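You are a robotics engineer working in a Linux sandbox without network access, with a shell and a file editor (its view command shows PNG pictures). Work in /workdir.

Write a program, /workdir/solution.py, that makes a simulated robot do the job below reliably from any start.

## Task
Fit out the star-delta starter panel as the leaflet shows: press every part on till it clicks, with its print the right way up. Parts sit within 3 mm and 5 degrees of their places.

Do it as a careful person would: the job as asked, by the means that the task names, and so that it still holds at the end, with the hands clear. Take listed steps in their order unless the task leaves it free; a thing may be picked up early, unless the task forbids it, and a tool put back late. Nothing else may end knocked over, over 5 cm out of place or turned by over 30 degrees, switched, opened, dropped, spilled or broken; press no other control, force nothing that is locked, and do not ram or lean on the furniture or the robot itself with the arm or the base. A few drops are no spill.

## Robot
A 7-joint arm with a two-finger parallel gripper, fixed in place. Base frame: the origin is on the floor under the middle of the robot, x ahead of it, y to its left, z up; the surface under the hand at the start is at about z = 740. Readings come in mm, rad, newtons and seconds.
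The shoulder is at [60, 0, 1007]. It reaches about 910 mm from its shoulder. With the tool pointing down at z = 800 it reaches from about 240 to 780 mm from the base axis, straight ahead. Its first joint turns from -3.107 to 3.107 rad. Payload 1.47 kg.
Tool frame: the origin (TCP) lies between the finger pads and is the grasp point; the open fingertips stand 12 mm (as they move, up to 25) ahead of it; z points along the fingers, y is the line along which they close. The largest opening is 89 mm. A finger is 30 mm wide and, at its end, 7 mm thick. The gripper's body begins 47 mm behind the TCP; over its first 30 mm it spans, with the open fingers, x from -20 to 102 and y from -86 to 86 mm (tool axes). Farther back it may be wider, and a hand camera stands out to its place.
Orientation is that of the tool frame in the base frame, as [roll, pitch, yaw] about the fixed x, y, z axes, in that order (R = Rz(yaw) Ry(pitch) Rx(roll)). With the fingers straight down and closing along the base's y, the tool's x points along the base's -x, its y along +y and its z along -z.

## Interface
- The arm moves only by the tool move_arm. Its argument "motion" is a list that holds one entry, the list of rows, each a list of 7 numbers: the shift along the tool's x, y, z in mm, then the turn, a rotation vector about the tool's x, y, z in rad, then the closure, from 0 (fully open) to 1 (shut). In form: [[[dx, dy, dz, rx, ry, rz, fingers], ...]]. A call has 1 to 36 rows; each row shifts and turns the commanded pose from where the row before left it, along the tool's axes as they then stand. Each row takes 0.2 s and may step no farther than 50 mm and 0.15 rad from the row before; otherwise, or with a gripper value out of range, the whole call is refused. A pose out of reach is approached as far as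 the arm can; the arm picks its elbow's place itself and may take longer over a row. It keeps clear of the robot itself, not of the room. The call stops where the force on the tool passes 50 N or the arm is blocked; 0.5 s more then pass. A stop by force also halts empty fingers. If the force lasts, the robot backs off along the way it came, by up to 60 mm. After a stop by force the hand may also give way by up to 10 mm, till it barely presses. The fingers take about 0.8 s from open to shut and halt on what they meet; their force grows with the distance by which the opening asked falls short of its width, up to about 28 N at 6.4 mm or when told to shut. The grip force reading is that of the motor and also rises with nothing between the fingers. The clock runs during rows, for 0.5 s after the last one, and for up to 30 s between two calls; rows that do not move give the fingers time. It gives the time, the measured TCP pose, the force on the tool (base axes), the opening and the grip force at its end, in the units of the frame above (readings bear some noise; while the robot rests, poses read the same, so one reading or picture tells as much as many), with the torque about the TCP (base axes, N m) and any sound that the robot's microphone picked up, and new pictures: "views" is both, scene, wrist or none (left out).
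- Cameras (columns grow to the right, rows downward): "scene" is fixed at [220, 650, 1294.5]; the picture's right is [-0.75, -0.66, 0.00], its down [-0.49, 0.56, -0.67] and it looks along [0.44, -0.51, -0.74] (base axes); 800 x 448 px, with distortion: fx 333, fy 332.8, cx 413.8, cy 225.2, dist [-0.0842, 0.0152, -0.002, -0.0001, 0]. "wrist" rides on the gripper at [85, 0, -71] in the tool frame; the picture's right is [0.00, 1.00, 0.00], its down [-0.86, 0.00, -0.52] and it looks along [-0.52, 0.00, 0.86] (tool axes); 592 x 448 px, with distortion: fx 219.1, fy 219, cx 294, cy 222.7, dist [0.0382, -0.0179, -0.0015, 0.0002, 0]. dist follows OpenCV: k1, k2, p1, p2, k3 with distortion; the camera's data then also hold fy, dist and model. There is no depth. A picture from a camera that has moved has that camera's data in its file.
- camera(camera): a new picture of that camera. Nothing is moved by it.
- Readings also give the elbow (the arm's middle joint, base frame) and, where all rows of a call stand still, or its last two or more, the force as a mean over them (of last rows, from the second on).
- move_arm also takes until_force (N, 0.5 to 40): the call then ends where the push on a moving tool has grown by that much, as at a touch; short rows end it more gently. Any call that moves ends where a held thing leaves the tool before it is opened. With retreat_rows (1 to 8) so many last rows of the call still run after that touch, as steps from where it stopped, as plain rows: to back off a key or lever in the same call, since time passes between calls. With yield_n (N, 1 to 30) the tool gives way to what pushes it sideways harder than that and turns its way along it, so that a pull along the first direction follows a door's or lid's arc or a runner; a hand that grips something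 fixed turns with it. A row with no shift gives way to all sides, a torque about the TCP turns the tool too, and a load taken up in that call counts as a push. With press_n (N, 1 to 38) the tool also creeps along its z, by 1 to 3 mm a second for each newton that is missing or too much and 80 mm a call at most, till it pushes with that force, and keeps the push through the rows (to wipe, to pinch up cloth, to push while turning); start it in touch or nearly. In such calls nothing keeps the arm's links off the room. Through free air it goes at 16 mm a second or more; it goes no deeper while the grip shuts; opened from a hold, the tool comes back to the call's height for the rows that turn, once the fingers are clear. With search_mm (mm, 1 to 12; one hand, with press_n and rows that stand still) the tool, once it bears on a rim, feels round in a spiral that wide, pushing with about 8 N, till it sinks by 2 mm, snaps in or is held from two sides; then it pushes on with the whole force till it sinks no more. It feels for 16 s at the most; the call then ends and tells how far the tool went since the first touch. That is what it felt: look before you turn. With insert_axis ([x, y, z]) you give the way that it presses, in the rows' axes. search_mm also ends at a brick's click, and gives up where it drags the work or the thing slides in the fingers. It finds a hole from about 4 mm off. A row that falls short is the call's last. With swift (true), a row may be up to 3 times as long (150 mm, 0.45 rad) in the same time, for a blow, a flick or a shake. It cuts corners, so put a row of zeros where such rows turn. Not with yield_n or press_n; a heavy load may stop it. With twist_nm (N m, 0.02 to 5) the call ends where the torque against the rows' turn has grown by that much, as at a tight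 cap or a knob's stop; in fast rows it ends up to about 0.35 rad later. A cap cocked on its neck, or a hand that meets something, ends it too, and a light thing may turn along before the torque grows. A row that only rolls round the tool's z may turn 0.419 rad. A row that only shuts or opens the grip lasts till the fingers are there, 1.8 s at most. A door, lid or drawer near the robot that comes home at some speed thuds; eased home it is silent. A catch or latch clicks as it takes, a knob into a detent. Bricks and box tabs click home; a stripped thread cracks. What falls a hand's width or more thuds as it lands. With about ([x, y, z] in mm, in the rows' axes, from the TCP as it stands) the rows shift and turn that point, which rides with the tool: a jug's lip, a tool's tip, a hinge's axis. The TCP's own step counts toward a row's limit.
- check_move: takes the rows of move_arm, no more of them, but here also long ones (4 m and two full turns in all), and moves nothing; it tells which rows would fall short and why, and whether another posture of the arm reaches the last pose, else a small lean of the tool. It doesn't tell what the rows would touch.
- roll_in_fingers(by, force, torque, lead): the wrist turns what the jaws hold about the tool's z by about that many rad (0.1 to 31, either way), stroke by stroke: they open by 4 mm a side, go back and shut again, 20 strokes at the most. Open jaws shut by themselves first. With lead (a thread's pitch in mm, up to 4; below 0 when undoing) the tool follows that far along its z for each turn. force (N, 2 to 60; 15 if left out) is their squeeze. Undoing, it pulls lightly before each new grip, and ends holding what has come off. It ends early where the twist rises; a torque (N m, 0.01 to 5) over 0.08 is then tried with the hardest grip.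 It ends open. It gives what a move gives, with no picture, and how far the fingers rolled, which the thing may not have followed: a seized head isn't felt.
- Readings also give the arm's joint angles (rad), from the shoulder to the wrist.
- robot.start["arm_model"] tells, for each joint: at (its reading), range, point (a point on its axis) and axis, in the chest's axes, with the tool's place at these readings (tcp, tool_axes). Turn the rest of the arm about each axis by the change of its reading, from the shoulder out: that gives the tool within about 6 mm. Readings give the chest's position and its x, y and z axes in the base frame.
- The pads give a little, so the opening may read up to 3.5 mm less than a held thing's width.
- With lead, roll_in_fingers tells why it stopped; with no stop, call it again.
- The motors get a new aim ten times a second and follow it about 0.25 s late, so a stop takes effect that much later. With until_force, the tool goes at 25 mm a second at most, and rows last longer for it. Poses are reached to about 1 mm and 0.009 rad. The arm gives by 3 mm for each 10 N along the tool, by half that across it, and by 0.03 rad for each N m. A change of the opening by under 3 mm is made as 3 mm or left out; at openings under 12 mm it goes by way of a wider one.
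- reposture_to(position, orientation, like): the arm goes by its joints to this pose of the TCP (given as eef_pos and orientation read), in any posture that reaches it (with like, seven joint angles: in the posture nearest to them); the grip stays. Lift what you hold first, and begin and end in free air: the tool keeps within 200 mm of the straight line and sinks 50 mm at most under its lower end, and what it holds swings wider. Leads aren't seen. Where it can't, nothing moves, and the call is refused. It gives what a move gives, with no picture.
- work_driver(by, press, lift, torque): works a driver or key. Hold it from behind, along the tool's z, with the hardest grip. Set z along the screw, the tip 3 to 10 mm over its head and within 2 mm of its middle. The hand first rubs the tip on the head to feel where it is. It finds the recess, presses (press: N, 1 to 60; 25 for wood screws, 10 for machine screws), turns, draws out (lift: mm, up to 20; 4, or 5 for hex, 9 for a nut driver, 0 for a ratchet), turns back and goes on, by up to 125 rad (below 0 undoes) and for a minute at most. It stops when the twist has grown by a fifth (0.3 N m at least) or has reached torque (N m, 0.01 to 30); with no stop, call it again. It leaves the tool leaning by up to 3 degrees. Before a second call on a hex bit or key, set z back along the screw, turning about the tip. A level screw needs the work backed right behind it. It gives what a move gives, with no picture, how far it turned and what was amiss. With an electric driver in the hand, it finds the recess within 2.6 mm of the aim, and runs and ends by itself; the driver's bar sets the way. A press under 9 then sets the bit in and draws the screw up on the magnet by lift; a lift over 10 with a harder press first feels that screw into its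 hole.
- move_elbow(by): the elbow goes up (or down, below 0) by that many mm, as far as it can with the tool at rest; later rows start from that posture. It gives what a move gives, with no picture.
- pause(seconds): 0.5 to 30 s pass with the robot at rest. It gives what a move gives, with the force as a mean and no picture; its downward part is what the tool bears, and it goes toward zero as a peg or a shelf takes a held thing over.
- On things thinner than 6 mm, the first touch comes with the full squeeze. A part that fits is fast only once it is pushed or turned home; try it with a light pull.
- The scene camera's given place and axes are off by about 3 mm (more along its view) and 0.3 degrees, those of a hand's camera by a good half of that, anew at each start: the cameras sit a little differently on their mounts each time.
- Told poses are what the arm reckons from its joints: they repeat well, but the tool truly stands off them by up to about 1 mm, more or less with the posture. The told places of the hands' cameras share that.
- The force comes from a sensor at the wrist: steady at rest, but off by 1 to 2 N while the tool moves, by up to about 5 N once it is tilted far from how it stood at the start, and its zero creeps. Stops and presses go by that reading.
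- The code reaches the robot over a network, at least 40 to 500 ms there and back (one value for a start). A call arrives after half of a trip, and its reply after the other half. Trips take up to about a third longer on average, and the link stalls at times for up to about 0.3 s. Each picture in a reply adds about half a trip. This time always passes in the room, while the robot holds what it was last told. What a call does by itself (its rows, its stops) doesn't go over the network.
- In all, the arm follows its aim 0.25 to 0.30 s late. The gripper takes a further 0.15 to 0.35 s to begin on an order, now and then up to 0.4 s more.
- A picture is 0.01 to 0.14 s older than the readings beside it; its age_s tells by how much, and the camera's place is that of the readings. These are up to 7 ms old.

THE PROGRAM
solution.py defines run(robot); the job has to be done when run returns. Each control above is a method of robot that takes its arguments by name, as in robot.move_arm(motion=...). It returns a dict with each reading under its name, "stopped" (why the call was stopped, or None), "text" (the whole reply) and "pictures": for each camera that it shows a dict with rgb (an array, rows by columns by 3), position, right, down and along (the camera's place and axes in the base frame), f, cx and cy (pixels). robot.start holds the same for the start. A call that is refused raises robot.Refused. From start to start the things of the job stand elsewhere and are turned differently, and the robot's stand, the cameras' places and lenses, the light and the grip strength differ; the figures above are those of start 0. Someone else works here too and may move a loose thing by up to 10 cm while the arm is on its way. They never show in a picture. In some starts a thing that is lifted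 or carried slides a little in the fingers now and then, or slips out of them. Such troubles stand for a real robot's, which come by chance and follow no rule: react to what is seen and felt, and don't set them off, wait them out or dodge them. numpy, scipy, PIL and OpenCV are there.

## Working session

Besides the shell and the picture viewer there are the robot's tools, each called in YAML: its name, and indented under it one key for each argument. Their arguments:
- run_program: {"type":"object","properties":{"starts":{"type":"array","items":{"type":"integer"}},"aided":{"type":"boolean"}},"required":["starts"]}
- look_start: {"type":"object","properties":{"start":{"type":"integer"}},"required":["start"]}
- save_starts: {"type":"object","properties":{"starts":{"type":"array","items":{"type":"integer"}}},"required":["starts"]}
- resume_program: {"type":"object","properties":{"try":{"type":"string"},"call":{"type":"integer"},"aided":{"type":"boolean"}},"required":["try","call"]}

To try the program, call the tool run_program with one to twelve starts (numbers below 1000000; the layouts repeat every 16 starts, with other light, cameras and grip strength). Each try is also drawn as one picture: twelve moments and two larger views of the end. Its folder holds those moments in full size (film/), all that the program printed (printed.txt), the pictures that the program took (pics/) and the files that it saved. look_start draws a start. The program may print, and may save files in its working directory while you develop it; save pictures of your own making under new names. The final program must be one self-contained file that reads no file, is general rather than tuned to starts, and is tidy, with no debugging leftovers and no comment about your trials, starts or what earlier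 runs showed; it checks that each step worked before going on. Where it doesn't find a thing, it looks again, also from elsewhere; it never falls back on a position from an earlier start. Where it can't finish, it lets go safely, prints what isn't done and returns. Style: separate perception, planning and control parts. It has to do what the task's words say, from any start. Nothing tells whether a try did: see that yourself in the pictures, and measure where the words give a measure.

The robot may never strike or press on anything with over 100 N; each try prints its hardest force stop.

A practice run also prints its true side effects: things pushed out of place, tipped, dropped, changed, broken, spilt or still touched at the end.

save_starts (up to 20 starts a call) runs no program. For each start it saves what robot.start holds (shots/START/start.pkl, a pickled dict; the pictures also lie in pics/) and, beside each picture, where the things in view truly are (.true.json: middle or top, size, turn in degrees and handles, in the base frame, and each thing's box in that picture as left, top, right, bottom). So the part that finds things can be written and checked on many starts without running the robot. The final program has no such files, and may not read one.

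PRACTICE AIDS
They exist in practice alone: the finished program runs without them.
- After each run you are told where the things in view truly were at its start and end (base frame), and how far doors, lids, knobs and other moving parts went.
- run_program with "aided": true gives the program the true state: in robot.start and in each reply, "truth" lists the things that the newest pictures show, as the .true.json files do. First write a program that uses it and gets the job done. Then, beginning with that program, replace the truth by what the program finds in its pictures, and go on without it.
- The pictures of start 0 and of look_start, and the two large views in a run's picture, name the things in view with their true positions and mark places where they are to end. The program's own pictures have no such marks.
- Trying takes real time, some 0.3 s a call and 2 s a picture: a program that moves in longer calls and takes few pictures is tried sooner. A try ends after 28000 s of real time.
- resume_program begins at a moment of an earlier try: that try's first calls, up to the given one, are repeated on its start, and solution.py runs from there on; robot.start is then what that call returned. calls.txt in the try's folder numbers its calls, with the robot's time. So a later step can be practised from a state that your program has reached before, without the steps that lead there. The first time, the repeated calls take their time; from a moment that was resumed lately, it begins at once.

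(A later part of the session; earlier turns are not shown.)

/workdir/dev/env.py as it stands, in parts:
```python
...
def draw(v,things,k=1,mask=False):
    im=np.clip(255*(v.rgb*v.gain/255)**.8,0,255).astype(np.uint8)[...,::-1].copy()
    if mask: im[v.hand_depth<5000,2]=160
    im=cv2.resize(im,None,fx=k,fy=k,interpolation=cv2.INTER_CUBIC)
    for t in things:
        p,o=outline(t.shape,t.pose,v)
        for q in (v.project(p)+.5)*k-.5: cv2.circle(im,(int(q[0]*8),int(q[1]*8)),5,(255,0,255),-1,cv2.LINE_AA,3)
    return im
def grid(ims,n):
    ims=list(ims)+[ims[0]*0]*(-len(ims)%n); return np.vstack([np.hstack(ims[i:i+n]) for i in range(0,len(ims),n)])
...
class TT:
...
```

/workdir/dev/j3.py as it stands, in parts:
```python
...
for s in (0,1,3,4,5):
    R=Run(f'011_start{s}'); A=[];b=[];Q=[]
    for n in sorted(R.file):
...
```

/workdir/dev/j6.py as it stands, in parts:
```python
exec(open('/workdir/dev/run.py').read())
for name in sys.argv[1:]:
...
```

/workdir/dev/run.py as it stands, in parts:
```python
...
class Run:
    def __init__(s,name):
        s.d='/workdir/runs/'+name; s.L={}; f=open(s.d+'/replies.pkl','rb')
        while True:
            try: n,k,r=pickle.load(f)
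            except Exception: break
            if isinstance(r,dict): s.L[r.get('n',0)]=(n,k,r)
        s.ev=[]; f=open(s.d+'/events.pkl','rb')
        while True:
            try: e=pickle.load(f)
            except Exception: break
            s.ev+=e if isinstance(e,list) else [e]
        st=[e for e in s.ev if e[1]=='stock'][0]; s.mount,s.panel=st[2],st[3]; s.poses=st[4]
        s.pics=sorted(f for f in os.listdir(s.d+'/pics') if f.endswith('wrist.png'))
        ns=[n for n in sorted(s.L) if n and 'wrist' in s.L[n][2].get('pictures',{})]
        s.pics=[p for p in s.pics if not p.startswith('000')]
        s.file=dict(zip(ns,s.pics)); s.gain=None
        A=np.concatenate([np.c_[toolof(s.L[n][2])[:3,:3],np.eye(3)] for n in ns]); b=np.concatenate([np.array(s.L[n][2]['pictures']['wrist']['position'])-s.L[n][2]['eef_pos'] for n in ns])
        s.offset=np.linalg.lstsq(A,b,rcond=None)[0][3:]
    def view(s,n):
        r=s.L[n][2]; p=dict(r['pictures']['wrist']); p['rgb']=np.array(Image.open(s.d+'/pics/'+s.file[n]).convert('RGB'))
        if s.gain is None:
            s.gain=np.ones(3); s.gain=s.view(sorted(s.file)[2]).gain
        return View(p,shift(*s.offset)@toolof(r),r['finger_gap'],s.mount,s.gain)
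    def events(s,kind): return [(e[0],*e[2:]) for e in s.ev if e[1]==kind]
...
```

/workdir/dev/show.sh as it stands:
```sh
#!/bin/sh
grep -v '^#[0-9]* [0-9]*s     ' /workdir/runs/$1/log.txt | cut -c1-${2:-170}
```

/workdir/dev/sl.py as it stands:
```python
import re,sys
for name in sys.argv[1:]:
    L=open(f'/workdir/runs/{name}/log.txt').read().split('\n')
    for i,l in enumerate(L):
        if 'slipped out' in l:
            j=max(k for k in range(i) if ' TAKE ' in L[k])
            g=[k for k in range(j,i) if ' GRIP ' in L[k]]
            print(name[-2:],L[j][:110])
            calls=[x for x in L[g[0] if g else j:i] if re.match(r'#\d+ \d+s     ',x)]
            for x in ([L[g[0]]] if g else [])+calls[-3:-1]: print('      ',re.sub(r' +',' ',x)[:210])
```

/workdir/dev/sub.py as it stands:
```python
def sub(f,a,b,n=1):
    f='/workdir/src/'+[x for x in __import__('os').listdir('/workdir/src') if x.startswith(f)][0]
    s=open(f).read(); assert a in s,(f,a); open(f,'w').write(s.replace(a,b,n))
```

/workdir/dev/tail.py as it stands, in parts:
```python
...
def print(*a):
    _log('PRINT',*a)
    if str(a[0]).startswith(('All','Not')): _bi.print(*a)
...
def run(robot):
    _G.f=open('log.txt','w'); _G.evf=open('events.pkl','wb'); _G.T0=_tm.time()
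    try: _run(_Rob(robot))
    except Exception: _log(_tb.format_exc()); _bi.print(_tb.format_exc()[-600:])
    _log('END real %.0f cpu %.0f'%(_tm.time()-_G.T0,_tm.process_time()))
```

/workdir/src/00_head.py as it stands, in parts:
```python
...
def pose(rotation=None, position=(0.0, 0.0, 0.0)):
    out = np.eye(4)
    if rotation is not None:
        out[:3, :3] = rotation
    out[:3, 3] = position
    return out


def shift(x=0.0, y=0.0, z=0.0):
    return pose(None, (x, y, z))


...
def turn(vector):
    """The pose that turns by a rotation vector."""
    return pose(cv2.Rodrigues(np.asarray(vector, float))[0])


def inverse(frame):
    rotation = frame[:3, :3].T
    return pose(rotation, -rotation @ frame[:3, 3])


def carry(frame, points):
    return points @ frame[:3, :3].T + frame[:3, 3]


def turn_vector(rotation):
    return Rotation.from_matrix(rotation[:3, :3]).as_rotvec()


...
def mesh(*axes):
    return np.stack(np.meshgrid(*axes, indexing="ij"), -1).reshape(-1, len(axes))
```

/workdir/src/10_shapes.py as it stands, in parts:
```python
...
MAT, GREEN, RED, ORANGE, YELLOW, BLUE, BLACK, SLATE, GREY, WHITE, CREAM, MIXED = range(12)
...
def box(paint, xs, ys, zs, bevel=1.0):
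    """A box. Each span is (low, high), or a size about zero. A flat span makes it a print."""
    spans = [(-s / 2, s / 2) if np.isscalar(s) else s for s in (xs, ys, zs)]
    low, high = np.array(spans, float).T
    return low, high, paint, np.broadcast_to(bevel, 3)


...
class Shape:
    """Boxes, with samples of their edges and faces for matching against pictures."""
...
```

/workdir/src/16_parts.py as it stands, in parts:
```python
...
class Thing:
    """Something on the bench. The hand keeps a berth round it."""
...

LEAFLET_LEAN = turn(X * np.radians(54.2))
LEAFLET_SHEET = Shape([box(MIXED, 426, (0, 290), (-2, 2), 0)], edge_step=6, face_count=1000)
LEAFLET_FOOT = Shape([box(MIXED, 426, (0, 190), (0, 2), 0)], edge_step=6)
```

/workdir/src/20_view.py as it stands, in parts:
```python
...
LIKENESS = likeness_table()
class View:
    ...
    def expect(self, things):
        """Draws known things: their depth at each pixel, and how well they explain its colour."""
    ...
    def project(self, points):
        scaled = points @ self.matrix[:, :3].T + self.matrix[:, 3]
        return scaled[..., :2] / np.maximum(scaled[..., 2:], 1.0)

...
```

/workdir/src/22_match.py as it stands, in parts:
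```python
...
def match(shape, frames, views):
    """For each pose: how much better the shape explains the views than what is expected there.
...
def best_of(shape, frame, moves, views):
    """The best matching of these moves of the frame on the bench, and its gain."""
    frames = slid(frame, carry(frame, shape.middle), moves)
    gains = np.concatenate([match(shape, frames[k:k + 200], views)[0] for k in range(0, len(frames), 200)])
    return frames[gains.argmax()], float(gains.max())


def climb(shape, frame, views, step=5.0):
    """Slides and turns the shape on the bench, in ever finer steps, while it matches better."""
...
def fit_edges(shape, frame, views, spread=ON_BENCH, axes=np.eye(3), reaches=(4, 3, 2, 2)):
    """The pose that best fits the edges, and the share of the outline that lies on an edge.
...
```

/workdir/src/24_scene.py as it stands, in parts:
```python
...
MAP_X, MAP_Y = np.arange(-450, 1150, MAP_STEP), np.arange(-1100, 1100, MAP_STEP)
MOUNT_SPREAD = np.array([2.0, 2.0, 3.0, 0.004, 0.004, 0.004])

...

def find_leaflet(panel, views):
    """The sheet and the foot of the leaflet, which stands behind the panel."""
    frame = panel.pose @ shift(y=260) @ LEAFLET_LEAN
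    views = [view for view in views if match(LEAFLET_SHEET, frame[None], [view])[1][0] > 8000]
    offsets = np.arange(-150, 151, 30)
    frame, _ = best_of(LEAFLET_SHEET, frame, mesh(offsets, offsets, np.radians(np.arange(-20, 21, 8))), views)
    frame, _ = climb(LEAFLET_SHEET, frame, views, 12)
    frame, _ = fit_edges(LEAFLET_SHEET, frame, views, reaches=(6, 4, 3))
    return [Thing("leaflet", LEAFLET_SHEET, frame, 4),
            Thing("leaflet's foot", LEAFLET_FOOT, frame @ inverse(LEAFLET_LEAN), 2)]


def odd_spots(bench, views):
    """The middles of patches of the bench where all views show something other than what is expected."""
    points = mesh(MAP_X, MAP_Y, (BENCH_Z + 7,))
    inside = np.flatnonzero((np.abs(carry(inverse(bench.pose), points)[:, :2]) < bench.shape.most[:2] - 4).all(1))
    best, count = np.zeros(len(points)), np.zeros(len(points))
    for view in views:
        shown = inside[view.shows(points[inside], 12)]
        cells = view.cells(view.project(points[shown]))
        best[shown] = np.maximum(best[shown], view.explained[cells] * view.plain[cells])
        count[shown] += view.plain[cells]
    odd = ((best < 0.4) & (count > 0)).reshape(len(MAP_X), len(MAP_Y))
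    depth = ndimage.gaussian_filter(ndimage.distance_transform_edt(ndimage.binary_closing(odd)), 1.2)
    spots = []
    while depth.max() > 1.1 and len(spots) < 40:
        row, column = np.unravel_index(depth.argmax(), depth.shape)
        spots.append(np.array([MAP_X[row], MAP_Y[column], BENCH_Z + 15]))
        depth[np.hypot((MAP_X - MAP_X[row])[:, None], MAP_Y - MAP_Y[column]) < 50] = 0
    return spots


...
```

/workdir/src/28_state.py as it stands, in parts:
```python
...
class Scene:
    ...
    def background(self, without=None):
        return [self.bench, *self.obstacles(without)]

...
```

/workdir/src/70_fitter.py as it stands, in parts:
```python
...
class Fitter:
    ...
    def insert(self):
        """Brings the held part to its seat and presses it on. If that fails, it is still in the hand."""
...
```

```bash
cd /workdir
cat > dev/k1.py <<'EOF'
exec(open('/workdir/dev/run.py').read())
ims=[]
for name,ns in (('012_start6',(385,387,388)),('012_start7',(414,490,496)),('012_start13',(503,507,515))):
    R=Run(name)
    for n in ns:
        n=min(m for m in R.file if m>=n)
        im=draw(R.view(n),[]); cv2.putText(im,f'{name} {n}',(5,15),0,.5,(0,255,255)); ims.append(im)
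cv2.imwrite('/workdir/v/k1.png',grid(ims,3))
EOF
python dev/k1.py
```

```text
(no output)
```

View /workdir/v/k1.png

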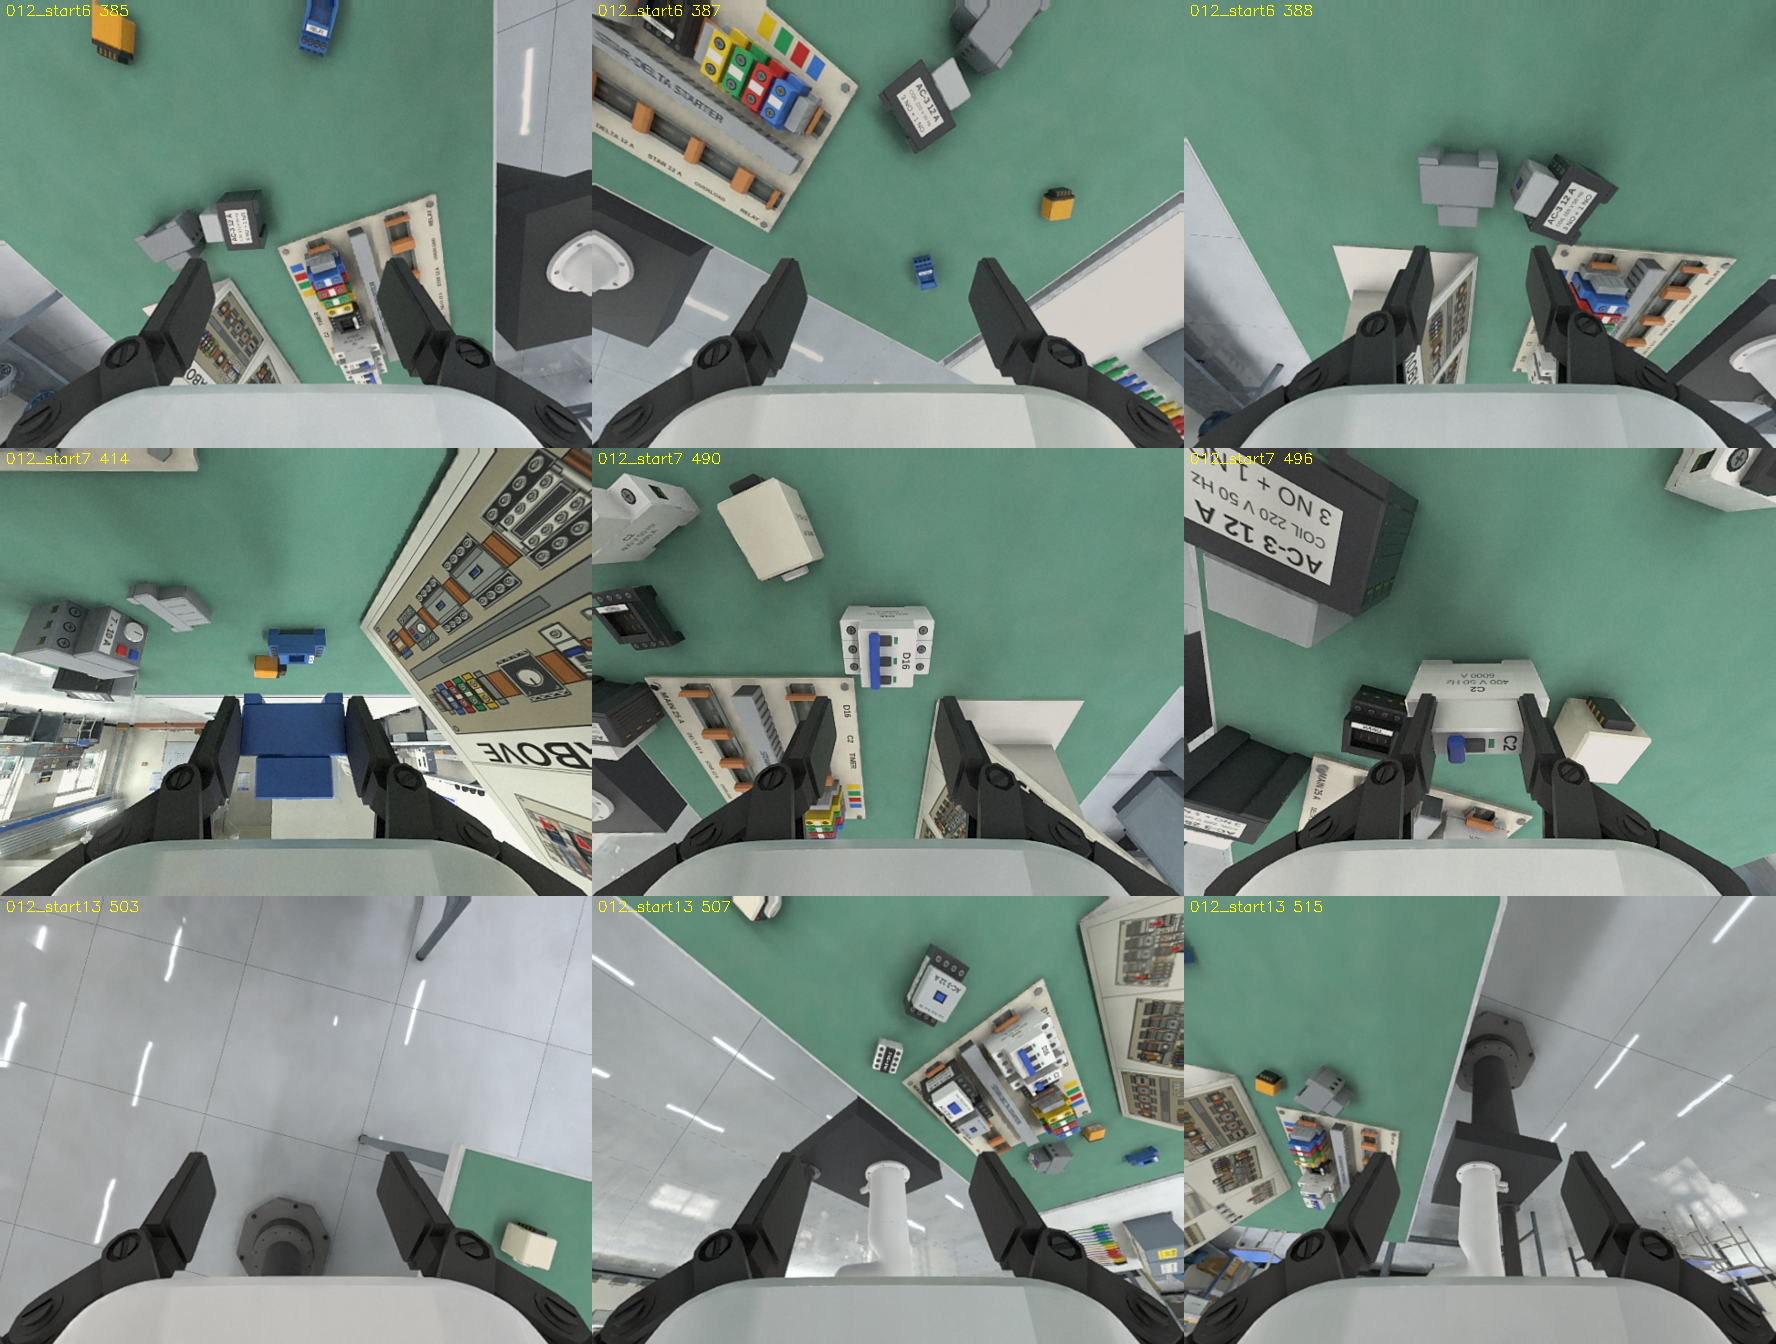

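```bash
cd /workdir && ls runs/012_start7/pics | sed -n '1,4p;$p'; sed -i "s/s.pics=sorted(f for f in os.listdir(s.d+'\/pics') if f.endswith('wrist.png'))/s.pics=sorted((f for f in os.listdir(s.d+'\/pics') if f.endswith('wrist.png')),key=lambda f:int(f.split('_')[0]))/" dev/run.py && cat > dev/k1.py <<'EOF'
exec(open('/workdir/dev/run.py').read())
ims=[]
for name,ns in (('012_start7',(414,490,496)),('012_start13',(503,507,515))):
    R=Run(name); print(len(R.pics),len(R.file))
    for n in ns:
        n=min(m for m in R.file if m>=n)
        im=draw(R.view(n),[])[:330]; cv2.putText(im,f'{name} {n}',(5,15),0,.5,(0,255,255)); ims.append(im)
cv2.imwrite('/workdir/v/k1.png',grid(ims,3))
EOF
python dev/k1.py
```

```text
000_scene.json
000_scene.png
000_wrist.json
000_wrist.png
999_wrist.png
585 585
796 796
```

View /workdir/v/k1.png

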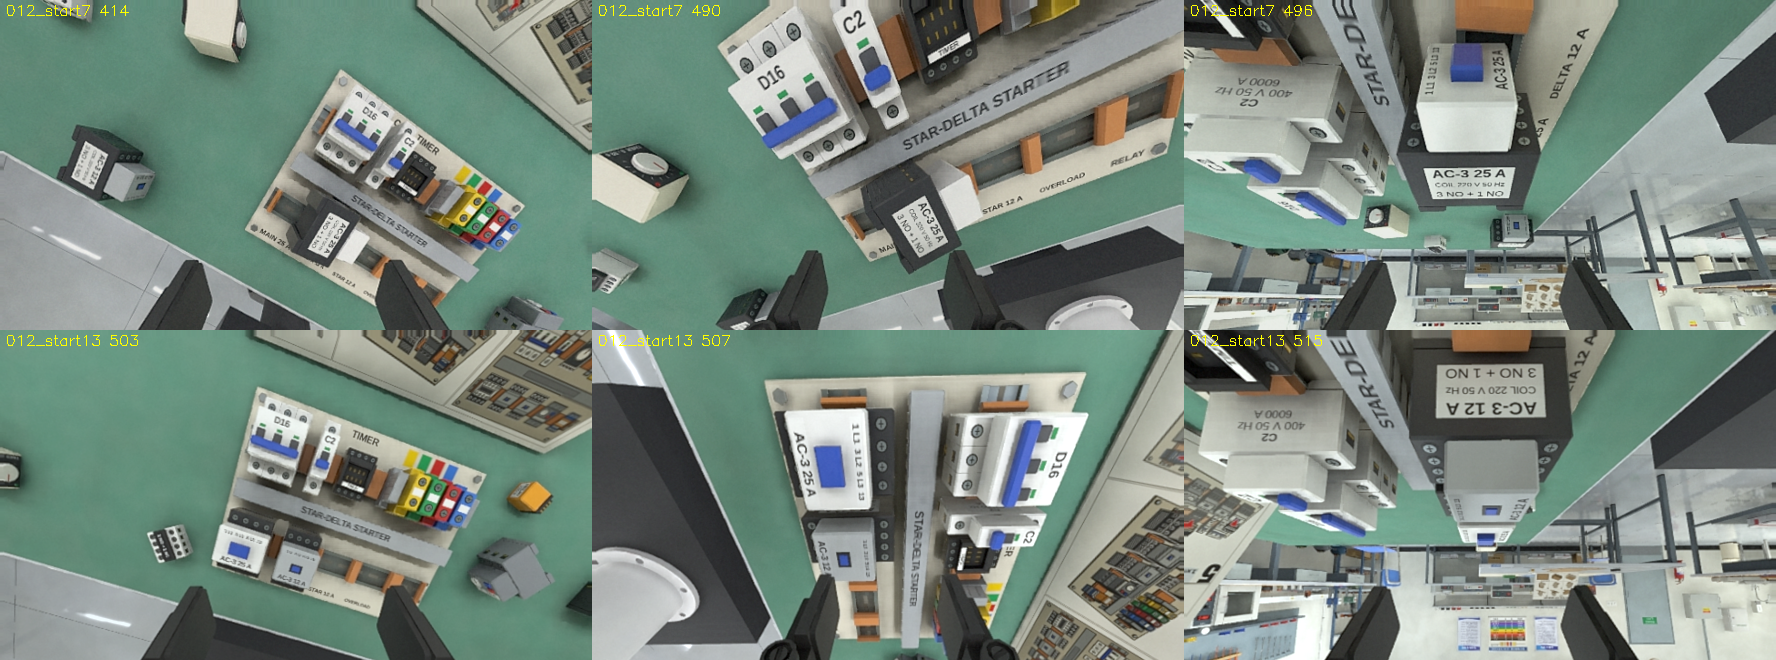

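```bash
cd /workdir && cat >> dev/run.py <<'EOF'
def scene_at(R,n):
    """The Scene as the program believed it before call n."""
    S=Scene(); S.panel.pose=R.panel; S.mount=R.mount; st=R.events('stock')[0][-1]
    S.bench=Thing('bench',Shape([box(MAT,*st[0][:2],(-30,0))],edge_step=200),st[1])
    S.leaflet=[Thing("leaflet",LEAFLET_SHEET,st[2],4),Thing("foot",LEAFLET_FOOT,st[2]@inverse(LEAFLET_LEAN),2)]
    e=[e for e in R.ev if e[1] in('review','find') and e[0]<=n][-1]
    for p,(T,m) in zip(S.parts,e[2]): p.pose,p.mounted=T,m
    return S
EOF
cat > dev/k2.py <<'EOF'
exec(open('/workdir/dev/run.py').read())
ims=[]
for name,ns,who in (('012_start7',(414,),9),('012_start13',(233,276),4)):
    R=Run(name)
    for n in ns:
        n=min(m for m in R.file if m>=n); S=scene_at(R,n); S.parts[who].pose=None; v=R.view(n); v.expect(S.background())
        im=draw(v,[])[:330]; cv2.putText(im,f'{name} {n}',(5,15),0,.5,(0,255,255)); ims.append(im)
        ims.append(cv2.cvtColor(np.uint8(255*np.float32(v.explained))[:330],cv2.COLOR_GRAY2BGR))
        F=np.max([LIKENESS[p,k][v.codes] for p in set(S.parts[who].shape.face_paint) for k in (0,1)],0)-np.float32(v.explained)
        ims.append(cv2.cvtColor(np.uint8(np.clip(128+127*F,0,255))[:330],cv2.COLOR_GRAY2BGR))
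cv2.imwrite('/workdir/v/k2.png',grid(ims,3))
EOF
python dev/k2.py; sh dev/show.sh 012_start13 150 | awk -F'[# ]' '$2>=229 && $2<=305' | grep -v SWING | head -40
```

```text
#229 548s PRINT A step is given up: the left end stop slipped out.
#234 559s FIND [('left end stop', ([547.0, 112.0, 746.0], [-1.0, -0.0, -0.0]))]
#234 559s TAKE left end stop up[-1. -0. -0.] w 55.6 axis 1 tilt 10 at [547. 112. 746.]
#235 562s REVIEW left end stop q0.79 d6.5;
#240 572s PRINT A step is given up: the fingers missed the left end stop.
#240 572s TAKE left end stop up[-1. -0. -0.] w 36.5 axis 2 tilt 49 at [546. 108. 746.]
#241 577s REVIEW left end stop q0.90 d12.9;
#241 577s REPLAN
#241 577s TAKE left end stop up[-1. -0. -0.] w 36.5 axis 2 tilt 39 at [551. 114. 746.]
#242 579s REVIEW left end stop q0.94 d0.5;
#245 586s GRIP left end stop q0.66 d0.5 err [ 0.5 -0.8  0.1]
#246 588s SETDOWN left end stop False
#253 605s TAKE left end stop up[0. 0. 1.] w 36.0 axis 1 tilt 40 at [464. 313. 746.]
#254 610s REVIEW left end stop q0.91 d1.9;
#257 617s GRIP left end stop q0.81 d1.8 err [-0.2 -0.7 -0.1]
#258 619s SETDOWN left end stop False
#265 635s TAKE left end stop MOUNT w 36.0 axis 1 tilt 0 at [504. 273. 761.]
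#266 642s REVIEW left end stop q0.90 d1.0;
#269 649s GRIP left end stop q0.68 d0.4 err [0.1 0.6 0.1]
#270 651s INSERT left end stop
#273 657s PRINT A step is given up: the left end stop slipped out.
#273 657s AFRESH
#297 709s TAKE left end stop up[-1. -0. -0.] w 52.0 axis 1 tilt 0 at [ 576. -259.  746.]
#301 726s REVIEW left end stop q0.91 d1.2;
#304 734s GRIP left end stop q0.78 d0.5 err [0.2 0.6 0. ]
#305 735s SETDOWN left end stop False
```

View /workdir/v/k2.png

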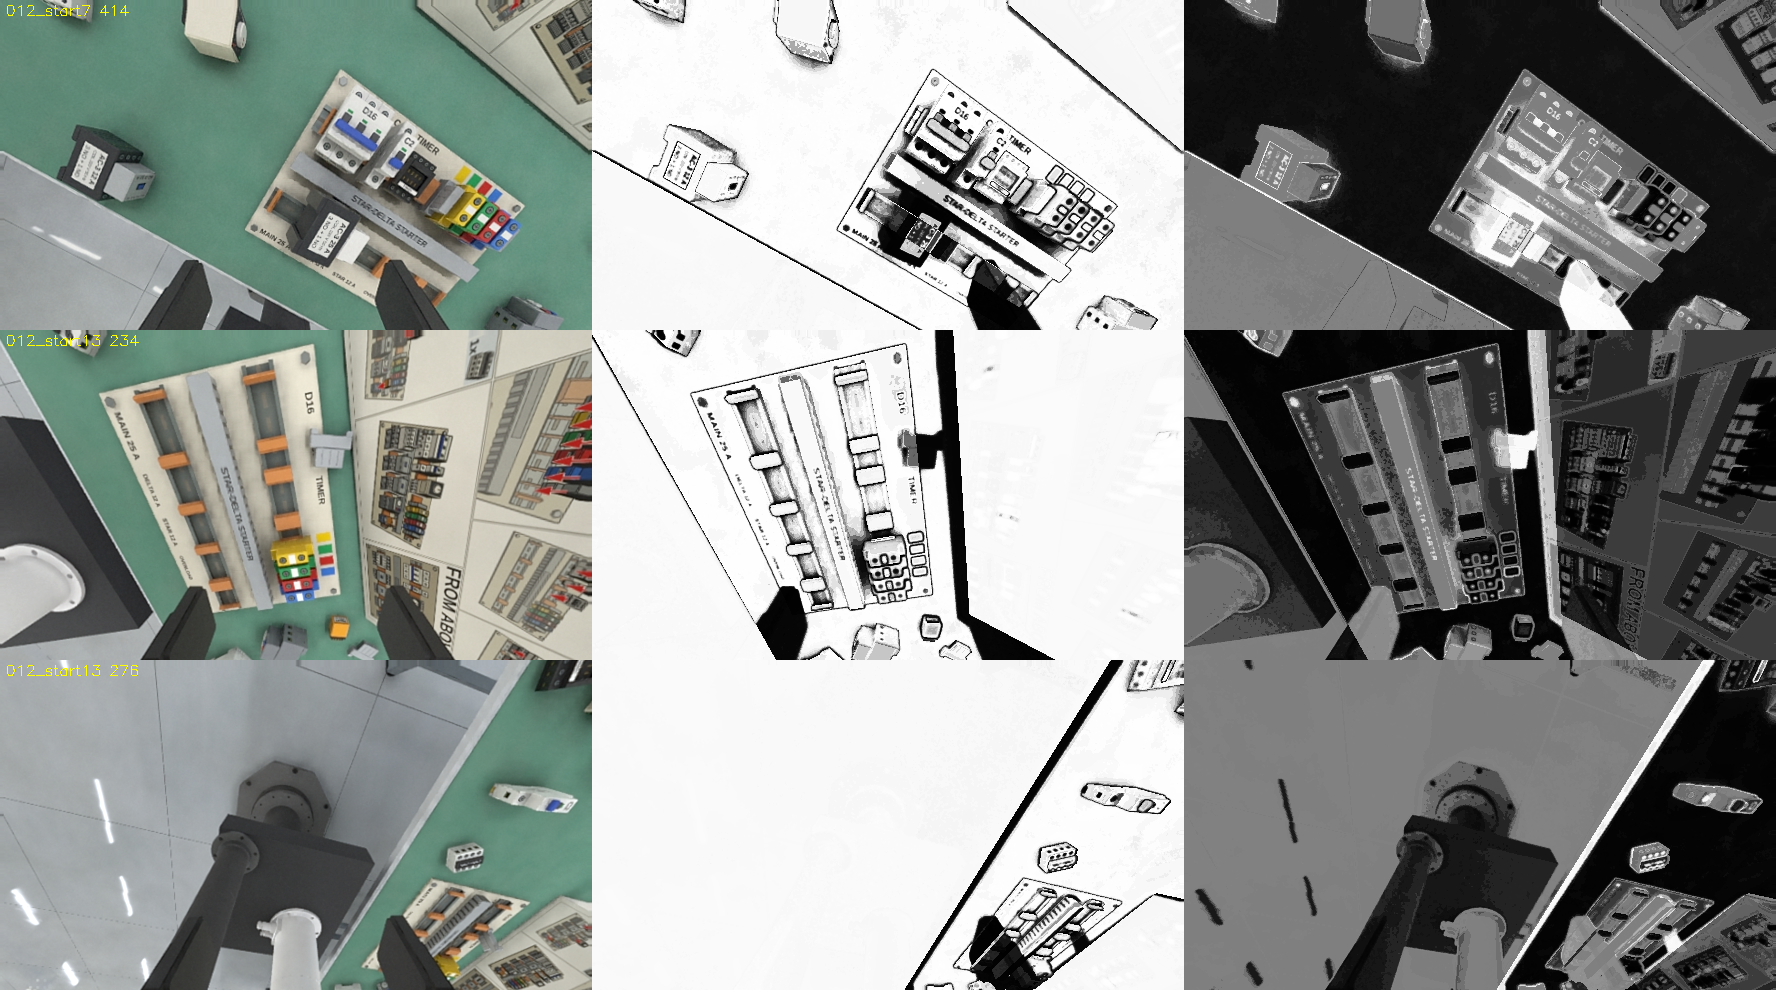

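```bash
cd /workdir && cat > dev/part.sh <<'EOF'
#!/bin/sh
# part.sh RUN FROM TO [width]
awk -F'[# ]' -v a=$2 -v b=$3 '$2>=a && $2<=b' /workdir/runs/$1/log.txt | sed 's/  */ /g; s/; the commanded pose.*//; s/{.until_force.: \([0-9.]*\)}/U\1/' | cut -c1-${4:-150}
EOF
sh dev/part.sh 012_start12 226 240; echo; sh dev/part.sh 012_start7 291 303; echo; sh dev/part.sh 012_start10 316 326;  echo; sh dev/part.sh 012_start13 235 240
```

```text
#226 606s move 1 [146.6, 644.6, 771.7] F [-0.7, -1.1, 0.7] g 80.0
#226 606s GRIP three-pole breaker q0.76 d0.8 err [-0. -0.6 -0.2]
#227 608s move 3 [146.1, 644.3, 857.1] F [-0.3, -1.1, -3.3] g 80.0
#227 608s SETDOWN three-pole breaker False
#228 609s move 1 [146.3, 644.3, 857.0] F [-0.3, -0.4, -3.2] g 80.0
#229 614s move 31 [125.3, 590.5, 912.7] F [-1.1, -0.3, -3.3] g 80.0 stopped in row 19: the arm was blocked (arm near the robot's body)
#230 616s move 1 [125.0, 590.2, 942.9] F [-0.2, -0.2, -2.9] g 80.0
#230 616s PRINT A step is given up: the arm was stopped.
#230 616s SETDOWN three-pole breaker False
#231 617s move 1 [125.1, 590.3, 942.7] F [-0.2, -1.1, -3.2] g 80.0
#232 619s move 13 [133.4, 597.0, 964.4] F [-0.4, -0.5, -4.3] g 80.0 stopped in row 4: the arm was blocked (arm near the robot's body)
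#233 620s move 1 [133.4, 597.0, 993.5] F [0.2, -0.7, -4.2] g 80.0
#233 620s PRINT A step is given up: the arm was stopped.
#233 620s SETDOWN three-pole breaker True
#234 621s move 1 [133.1, 596.7, 995.5] F [-0.6, -0.8, -3.3] g 80.0
#235 627s move 21 [61.7, 611.5, 861.7] F [-0.3, -1.4, -3.8] g 80.0
#236 628s move 1 [61.0, 611.5, 852.4] F [-0.1, -1.5, -3.9] g 80.0
#237 632s move 14 U5 [61.2, 611.7, 787.8] F [-0.6, -1.4, -3.7] g 80.0
#238 635s move 16 U2.5 [61.3, 611.6, 777.6] F [0.1, -1.4, -2.8] g 80.0 stopped in row 10: the force on the tool changed by as much as was asked
#239 636s move 1 [61.2, 611.8, 777.8] F [-0.6, -1.1, -0.4] g 88.9
#240 638s move 3 [61.8, 610.0, 862.6] F [-0.3, -1.6, -0.5] g 88.9
#240 638s TAKE three-pole breaker MOUNT w 45.0 axis 1 tilt 0 at [ 61. 616. 778.]

#291 727s move 1 [366.2, 579.7, 777.7] F [0.7, -0.4, 2.1] g 80.0
#291 727s GRIP three-pole breaker q0.74 d0.4 err [ 0.8 -1.1 0.2]
#292 729s move 3 [366.0, 579.9, 861.9] F [0.2, -1.2, -3.3] g 80.0
#292 729s SETDOWN three-pole breaker False
#293 730s move 1 [366.2, 580.0, 861.8] F [0.1, -0.7, -3.5] g 80.0
#294 736s move 25 [358.0, 586.9, 867.5] F [-0.2, -0.2, -3.5] g 80.0
#295 737s move 1 [358.2, 585.8, 858.2] F [-0.5, -0.5, -3.1] g 80.0
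#296 741s move 15 U5 [357.7, 586.9, 812.5] F [-0.7, -0.4, 3.4] g 62.4 stopped in row 13: the force on the tool changed by as much as was asked
#297 742s move 4 [357.0, 588.9, 814.4] F [-0.3, -0.4, 0.9] g 45.2 stopped in row 1: the held thing left the tool
#298 743s move 2 [357.3, 588.7, 867.1] F [-0.2, -0.7, -3.8] g 45.2
#298 743s PRINT A step is given up: something is under the three-pole breaker.
#298 743s SETDOWN three-pole breaker False
#299 744s move 1 [357.6, 588.9, 867.5] F [-0.2, -0.6, -3.8] g 45.2
#299 744s SLID [-14. -0.2 -14.9] 597
#300 746s move 6 [306.9, 590.7, 860.3] F [-0.1, -0.3, -3.7] g 45.2
#300 746s SLID [-10. 18.9 -23.2] 597
#300 746s SETDOWN three-pole breaker True
#301 755s move 36 [486.2, 311.8, 935.6] F [0.2, -0.7, -3.6] g 45.2
#302 757s move 4 [488.2, 306.7, 875.9] F [0.3, -0.3, -3.7] g 45.2
#302 757s SWING 50 [-0.66 -0.12 0.69 -0.05 -0.27 0.07 0.2 ]
#303 758s move 2 [487.5, 307.8, 926.5] F [0.2, -0.2, -3.7] g 45.2

#316 808s move 1 [387.1, 506.0, 772.0] F [0.2, 0.1, 0.2] g 80.1
#316 808s GRIP three-pole breaker q0.74 d1.1 err [-0.1 -0.6 0.1]
#317 810s move 3 [386.9, 506.2, 855.7] F [0.6, 0.0, -3.2] g 80.1
#317 810s SETDOWN three-pole breaker False
#318 812s move 1 [387.0, 506.3, 856.0] F [0.5, 0.0, -3.2] g 80.1
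#319 818s move 22 [377.2, 527.2, 862.7] F [-0.1, 0.2, -2.1] g 80.1
#320 819s move 1 [377.5, 527.9, 852.7] F [0.2, 0.6, -2.1] g 80.1
#321 823s move 15 U5 [377.7, 528.1, 793.4] F [0.1, -0.1, -0.4] g 80.1 stopped in row 15: the force on the tool changed by as much as was asked
#322 824s move 3 [377.4, 527.9, 862.4] F [0.0, -0.1, -2.6] g 80.1
#322 824s PRINT A step is given up: something is under the three-pole breaker.
#322 824s SETDOWN three-pole breaker False
#323 825s move 1 [377.3, 528.1, 862.4] F [0.0, -0.1, -2.5] g 80.1
#323 825s SLID [-13.4 8.2 0.3] 544
#324 834s move 36 [358.5, 449.2, 1019.4] F [0.2, -0.1, -3.5] g 80.1
#325 837s move 11 [370.8, 532.4, 878.7] F [0.4, -0.4, -3.5] g 80.1
#326 838s move 1 [370.1, 531.8, 868.7] F [0.2, -0.4, -3.5] g 80.1

#235 562s move 6 [549.5, 98.6, 858.3] F [-0.7, 0.3, 0.4] g 67.9
#235 562s REVIEW left end stop q0.79 d6.5;
#236 563s move 1 [550.1, 94.4, 848.4] F [-0.7, 0.2, 0.6] g 67.9
#237 567s move 16 U8 [550.1, 94.3, 774.2] F [-1.5, 0.2, 1.0] g 67.6
#238 570s move 1 [551.0, 94.3, 774.4] F [-0.6, 0.0, 1.5] g 38.0
#239 571s move 1 [550.5, 94.4, 773.9] F [-0.6, 0.2, 0.4] g 67.6
#240 572s move 3 [550.3, 94.4, 858.1] F [-0.8, 0.1, 0.1] g 67.6
#240 572s PRINT A step is given up: the fingers missed the left end stop.
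#240 572s TAKE left end stop up[-1. -0. -0.] w 36.5 axis 2 tilt 49 at [546. 108. 746.]
```

```bash
cd /workdir && cat > dev/k3.py <<'EOF'
exec(open('/workdir/dev/run.py').read())
ims=[]
for name in [f'011_start{s}' for s in range(6)]+[f'012_start{s}' for s in range(6,14)]:
    R=Run(name); st=R.events('stock')[0][-1]; T=inverse(R.panel)@st[2]@inverse(LEAFLET_LEAN); print(name,T[:3,3].round(0),np.degrees(turn_vector(T)).round(1),'bench',st[0][:2].round(),(inverse(R.panel)@st[1])[:2,3].round(),np.degrees(turn_vector(inverse(R.panel)@st[1]))[2].round(1))
    ns=[n for n in sorted(R.file) if n<R.events('stock')[0][0]]; c=carry(st[2],np.array([0,100,0]))
    V=[R.view(n) for n in ns]; v=min(V,key=lambda v:np.linalg.norm(v.project(c)-(296,150)))
    im=draw(v,[TT(LEAFLET_SHEET,st[2])])[:340]; cv2.putText(im,name,(5,15),0,.6,(0,255,255),2); ims.append(cv2.resize(im,None,fx=.75,fy=.75,interpolation=cv2.INTER_AREA))
cv2.imwrite('/workdir/v/k3.png',grid(ims,4))
EOF
python dev/k3.py
```

```text
011_start0 [-77. 251.  -0.] [-0.  -0.  -7.7] bench [ 744. 1227.] [ -2. 168.] 90.3
011_start1 [ 19. 236.  -0.] [ 0.  -0.   0.9] bench [1216.  736.] [ -1. 162.] -179.9
011_start2 [  9. 230.   0.] [0.  0.  0.8] bench [1216.  736.] [  1. 164.] 180.0
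011_start3 [ 45. 225.  -0.] [0.  0.  0.6] bench [1216.  736.] [ -1. 164.] 180.0
011_start4 [ 13. 167.   0.] [ 0.  -0.  -5.6] bench [1220.  740.] [ -1. 166.] -179.9
011_start5 [ 11. 250.   0.] [ 0.  -0.  -8.2] bench [1219.  737.] [ -3. 164.] -179.8
012_start6 [-66. 225.  -0.] [-0.  -0.   0.9] bench [1220.  736.] [  1. 166.] -180.0
012_start7 [ 82. 232.  -0.] [ 0.   0.  -0.3] bench [1220.  744.] [ -3. 164.] -179.9
012_start8 [-23. 238.   0.] [ 0.  -0.  -2.2] bench [1224.  737.] [  1. 163.] 179.9
012_start9 [ 98. 182.  -0.] [ 0.   0.  -7.3] bench [1216.  732.] [  1. 163.] 180.0
012_start10 [ 53. 246.   0.] [ 0.  -0.  -0.6] bench [ 735. 1219.] [  0. 164.] 89.9
012_start11 [-14. 178.   0.] [ 0.1 -0.  -7.5] bench [ 735. 1216.] [ -1. 165.] 90.0
012_start12 [-36. 244.   0.] [ 0.  -0.   1.6] bench [ 740. 1220.] [ -1. 166.] 90.1
012_start13 [  9. 183.  -0.] [ 0.  -0.   1.6] bench [1224.  740.] [ -2. 168.] -179.9
```

View /workdir/v/k3.png

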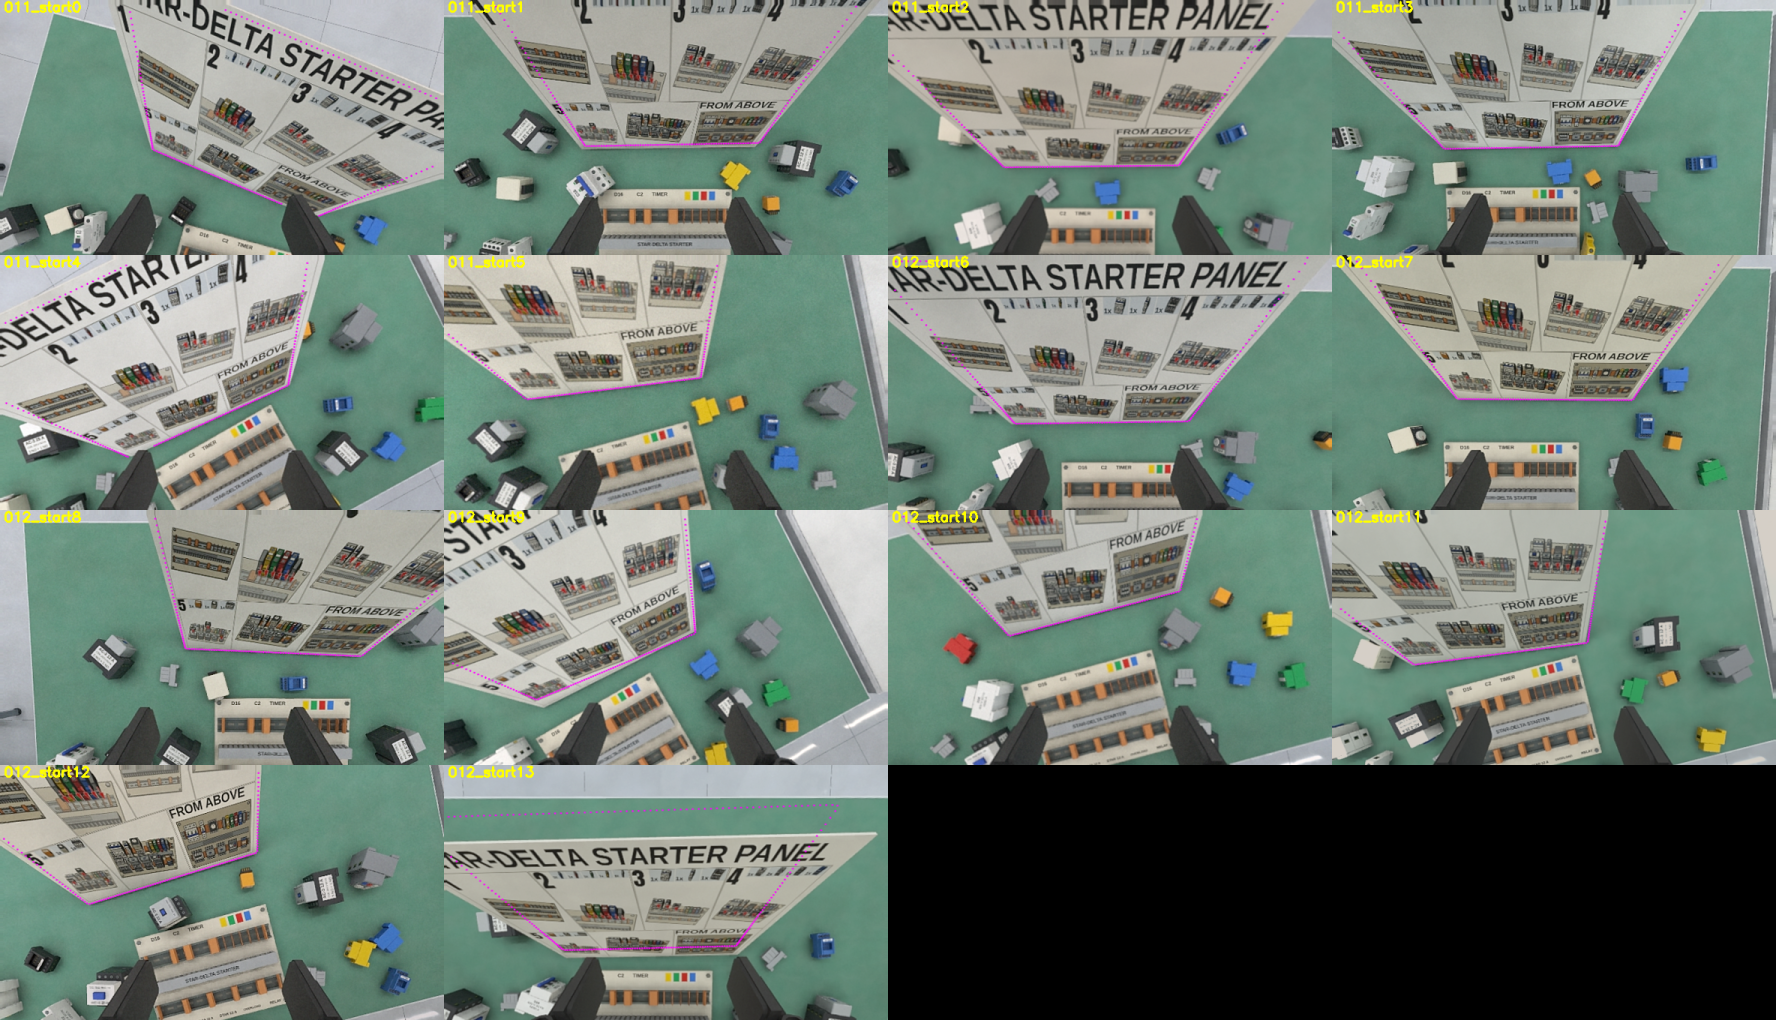

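```bash
cd /workdir
cat > /tmp/e2.py <<'EOF'
import sys; sys.path.insert(0,'/workdir/dev')
from sub import sub
s=open('/workdir/src/24_scene.py').read()
a=s.index('def find_leaflet'); b=s.index('def odd_spots')
s=s[:a]+'''def find_leaflet(panel, views):
    """The sheet and the foot of the leaflet, which stands behind the panel and leans back."""
    foot = panel.pose @ shift(y=230)
    views = [view for view in views if match(LEAFLET_SHEET, (foot @ turn(X))[None], [view])[1][0] > 8000]
    offsets = np.arange(-150, 151, 30)
    frame, _ = best_of(LEAFLET_SHEET, foot @ turn(X), mesh(offsets, offsets, np.radians(np.arange(-20, 21, 8))), views)
    for step in (0.08, 0.03):
        frame, _ = max((climb(LEAFLET_SHEET, frame @ turn(X * step * count), views, 12) for count in range(-2, 3)),
                       key=lambda fit: fit[1])
    foot = pose(turn(Z * np.arctan2(frame[1, 0], frame[0, 0]))[:3, :3], frame[:3, 3])
    frame, _ = fit_edges(LEAFLET_SHEET, frame, views, LEAFLET_SPREAD, foot[:3, :3], (6, 4, 3))
    return [Thing("leaflet", LEAFLET_SHEET, frame, 4), Thing("leaflet's foot", LEAFLET_FOOT, foot, 2)]


'''+s[b:]
s=s.replace("MOUNT_SPREAD =","LEAFLET_SPREAD = np.array([20.0, 20.0, 10.0, 0.05, 1e-5, 0.1])\nMOUNT_SPREAD =")
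open('/workdir/src/24_scene.py','w').write(s)
sub('16','LEAFLET_LEAN = turn(X * np.radians(54.2))\n','')
EOF
python /tmp/e2.py; sed -i 's/st\[2\]@inverse(LEAFLET_LEAN)/pose(turn(Z*np.arctan2(st[2][1,0],st[2][0,0]))[:3,:3],st[2][:3,3])/' dev/run.py
cat > dev/k3.py <<'EOF'
exec(open('/workdir/dev/run.py').read())
ims=[]
for name in [f'011_start{s}' for s in range(6)]+[f'012_start{s}' for s in range(6,14)]:
    R=Run(name); S=scene_at(R,60)
    ns=[n for n in sorted(R.file) if n<R.events('stock')[0][0]][:14]
    V=[R.view(n) for n in ns]
    for v in V: v.expect([S.bench,S.panel])
    t=time.time(); L=find_leaflet(S.panel,V); T=inverse(R.panel)@L[0].pose; c=carry(L[0].pose,np.array([0,150,0]))
    print(name,T[:3,3].round(0),Rotation.from_matrix(T[:3,:3]).as_euler('xyz',True).round(1),'%.1fs'%(time.time()-t),'%.2f'%fit_edges(LEAFLET_SHEET,L[0].pose,V,reaches=(3,))[1])
    v=min(V,key=lambda v:np.linalg.norm(v.project(c)-(296,170)))
    im=draw(v,[L[0]])[:340]; cv2.putText(im,name,(5,15),0,.6,(0,255,255),2); ims.append(cv2.resize(im,None,fx=.65,fy=.65,interpolation=cv2.INTER_AREA))
cv2.imwrite('/workdir/v/k3.png',grid(ims,4))
EOF
python dev/k3.py
```

```text
011_start0 [-76. 251.   0.] [46.2 -0.  -7.6] 0.8s 0.77
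011_start1 [ 14. 228.   3.] [44.7  0.   0.6] 0.6s 0.65
011_start2 [ 13. 229.   2.] [51.1 -0.   0.8] 0.9s 0.80
011_start3 [ 52. 225.   1.] [45.5 -0.   0.7] 0.5s 0.69
011_start4 [ 17. 166.   1.] [46.7 -0.  -5.3] 0.5s 0.69
011_start5 [ 19. 253.  -1.] [59.8 -0.  -8.2] 0.4s 0.79
012_start6 [-74. 226.  -1.] [49.2 -0.   1.1] 1.0s 0.51
012_start7 [ 83. 231.   1.] [45.7  0.  -0.2] 0.5s 0.72
012_start8 [-31. 237.   2.] [45.8 -0.  -2.3] 0.4s 0.68
012_start9 [ 98. 171.   1.] [45.5 -0.  -3.3] 0.3s 0.77
012_start10 [ 53. 245.   2.] [52.4  0.  -0.5] 0.3s 0.82
012_start11 [-13. 176.   5.] [43.6 -0.  -7.5] 0.4s 0.69
012_start12 [-20. 240.   3.] [53.6  0.   1.8] 0.4s 0.69
012_start13 [ 12. 163.   2.] [45.3  0.   1.3] 0.9s 0.67
```

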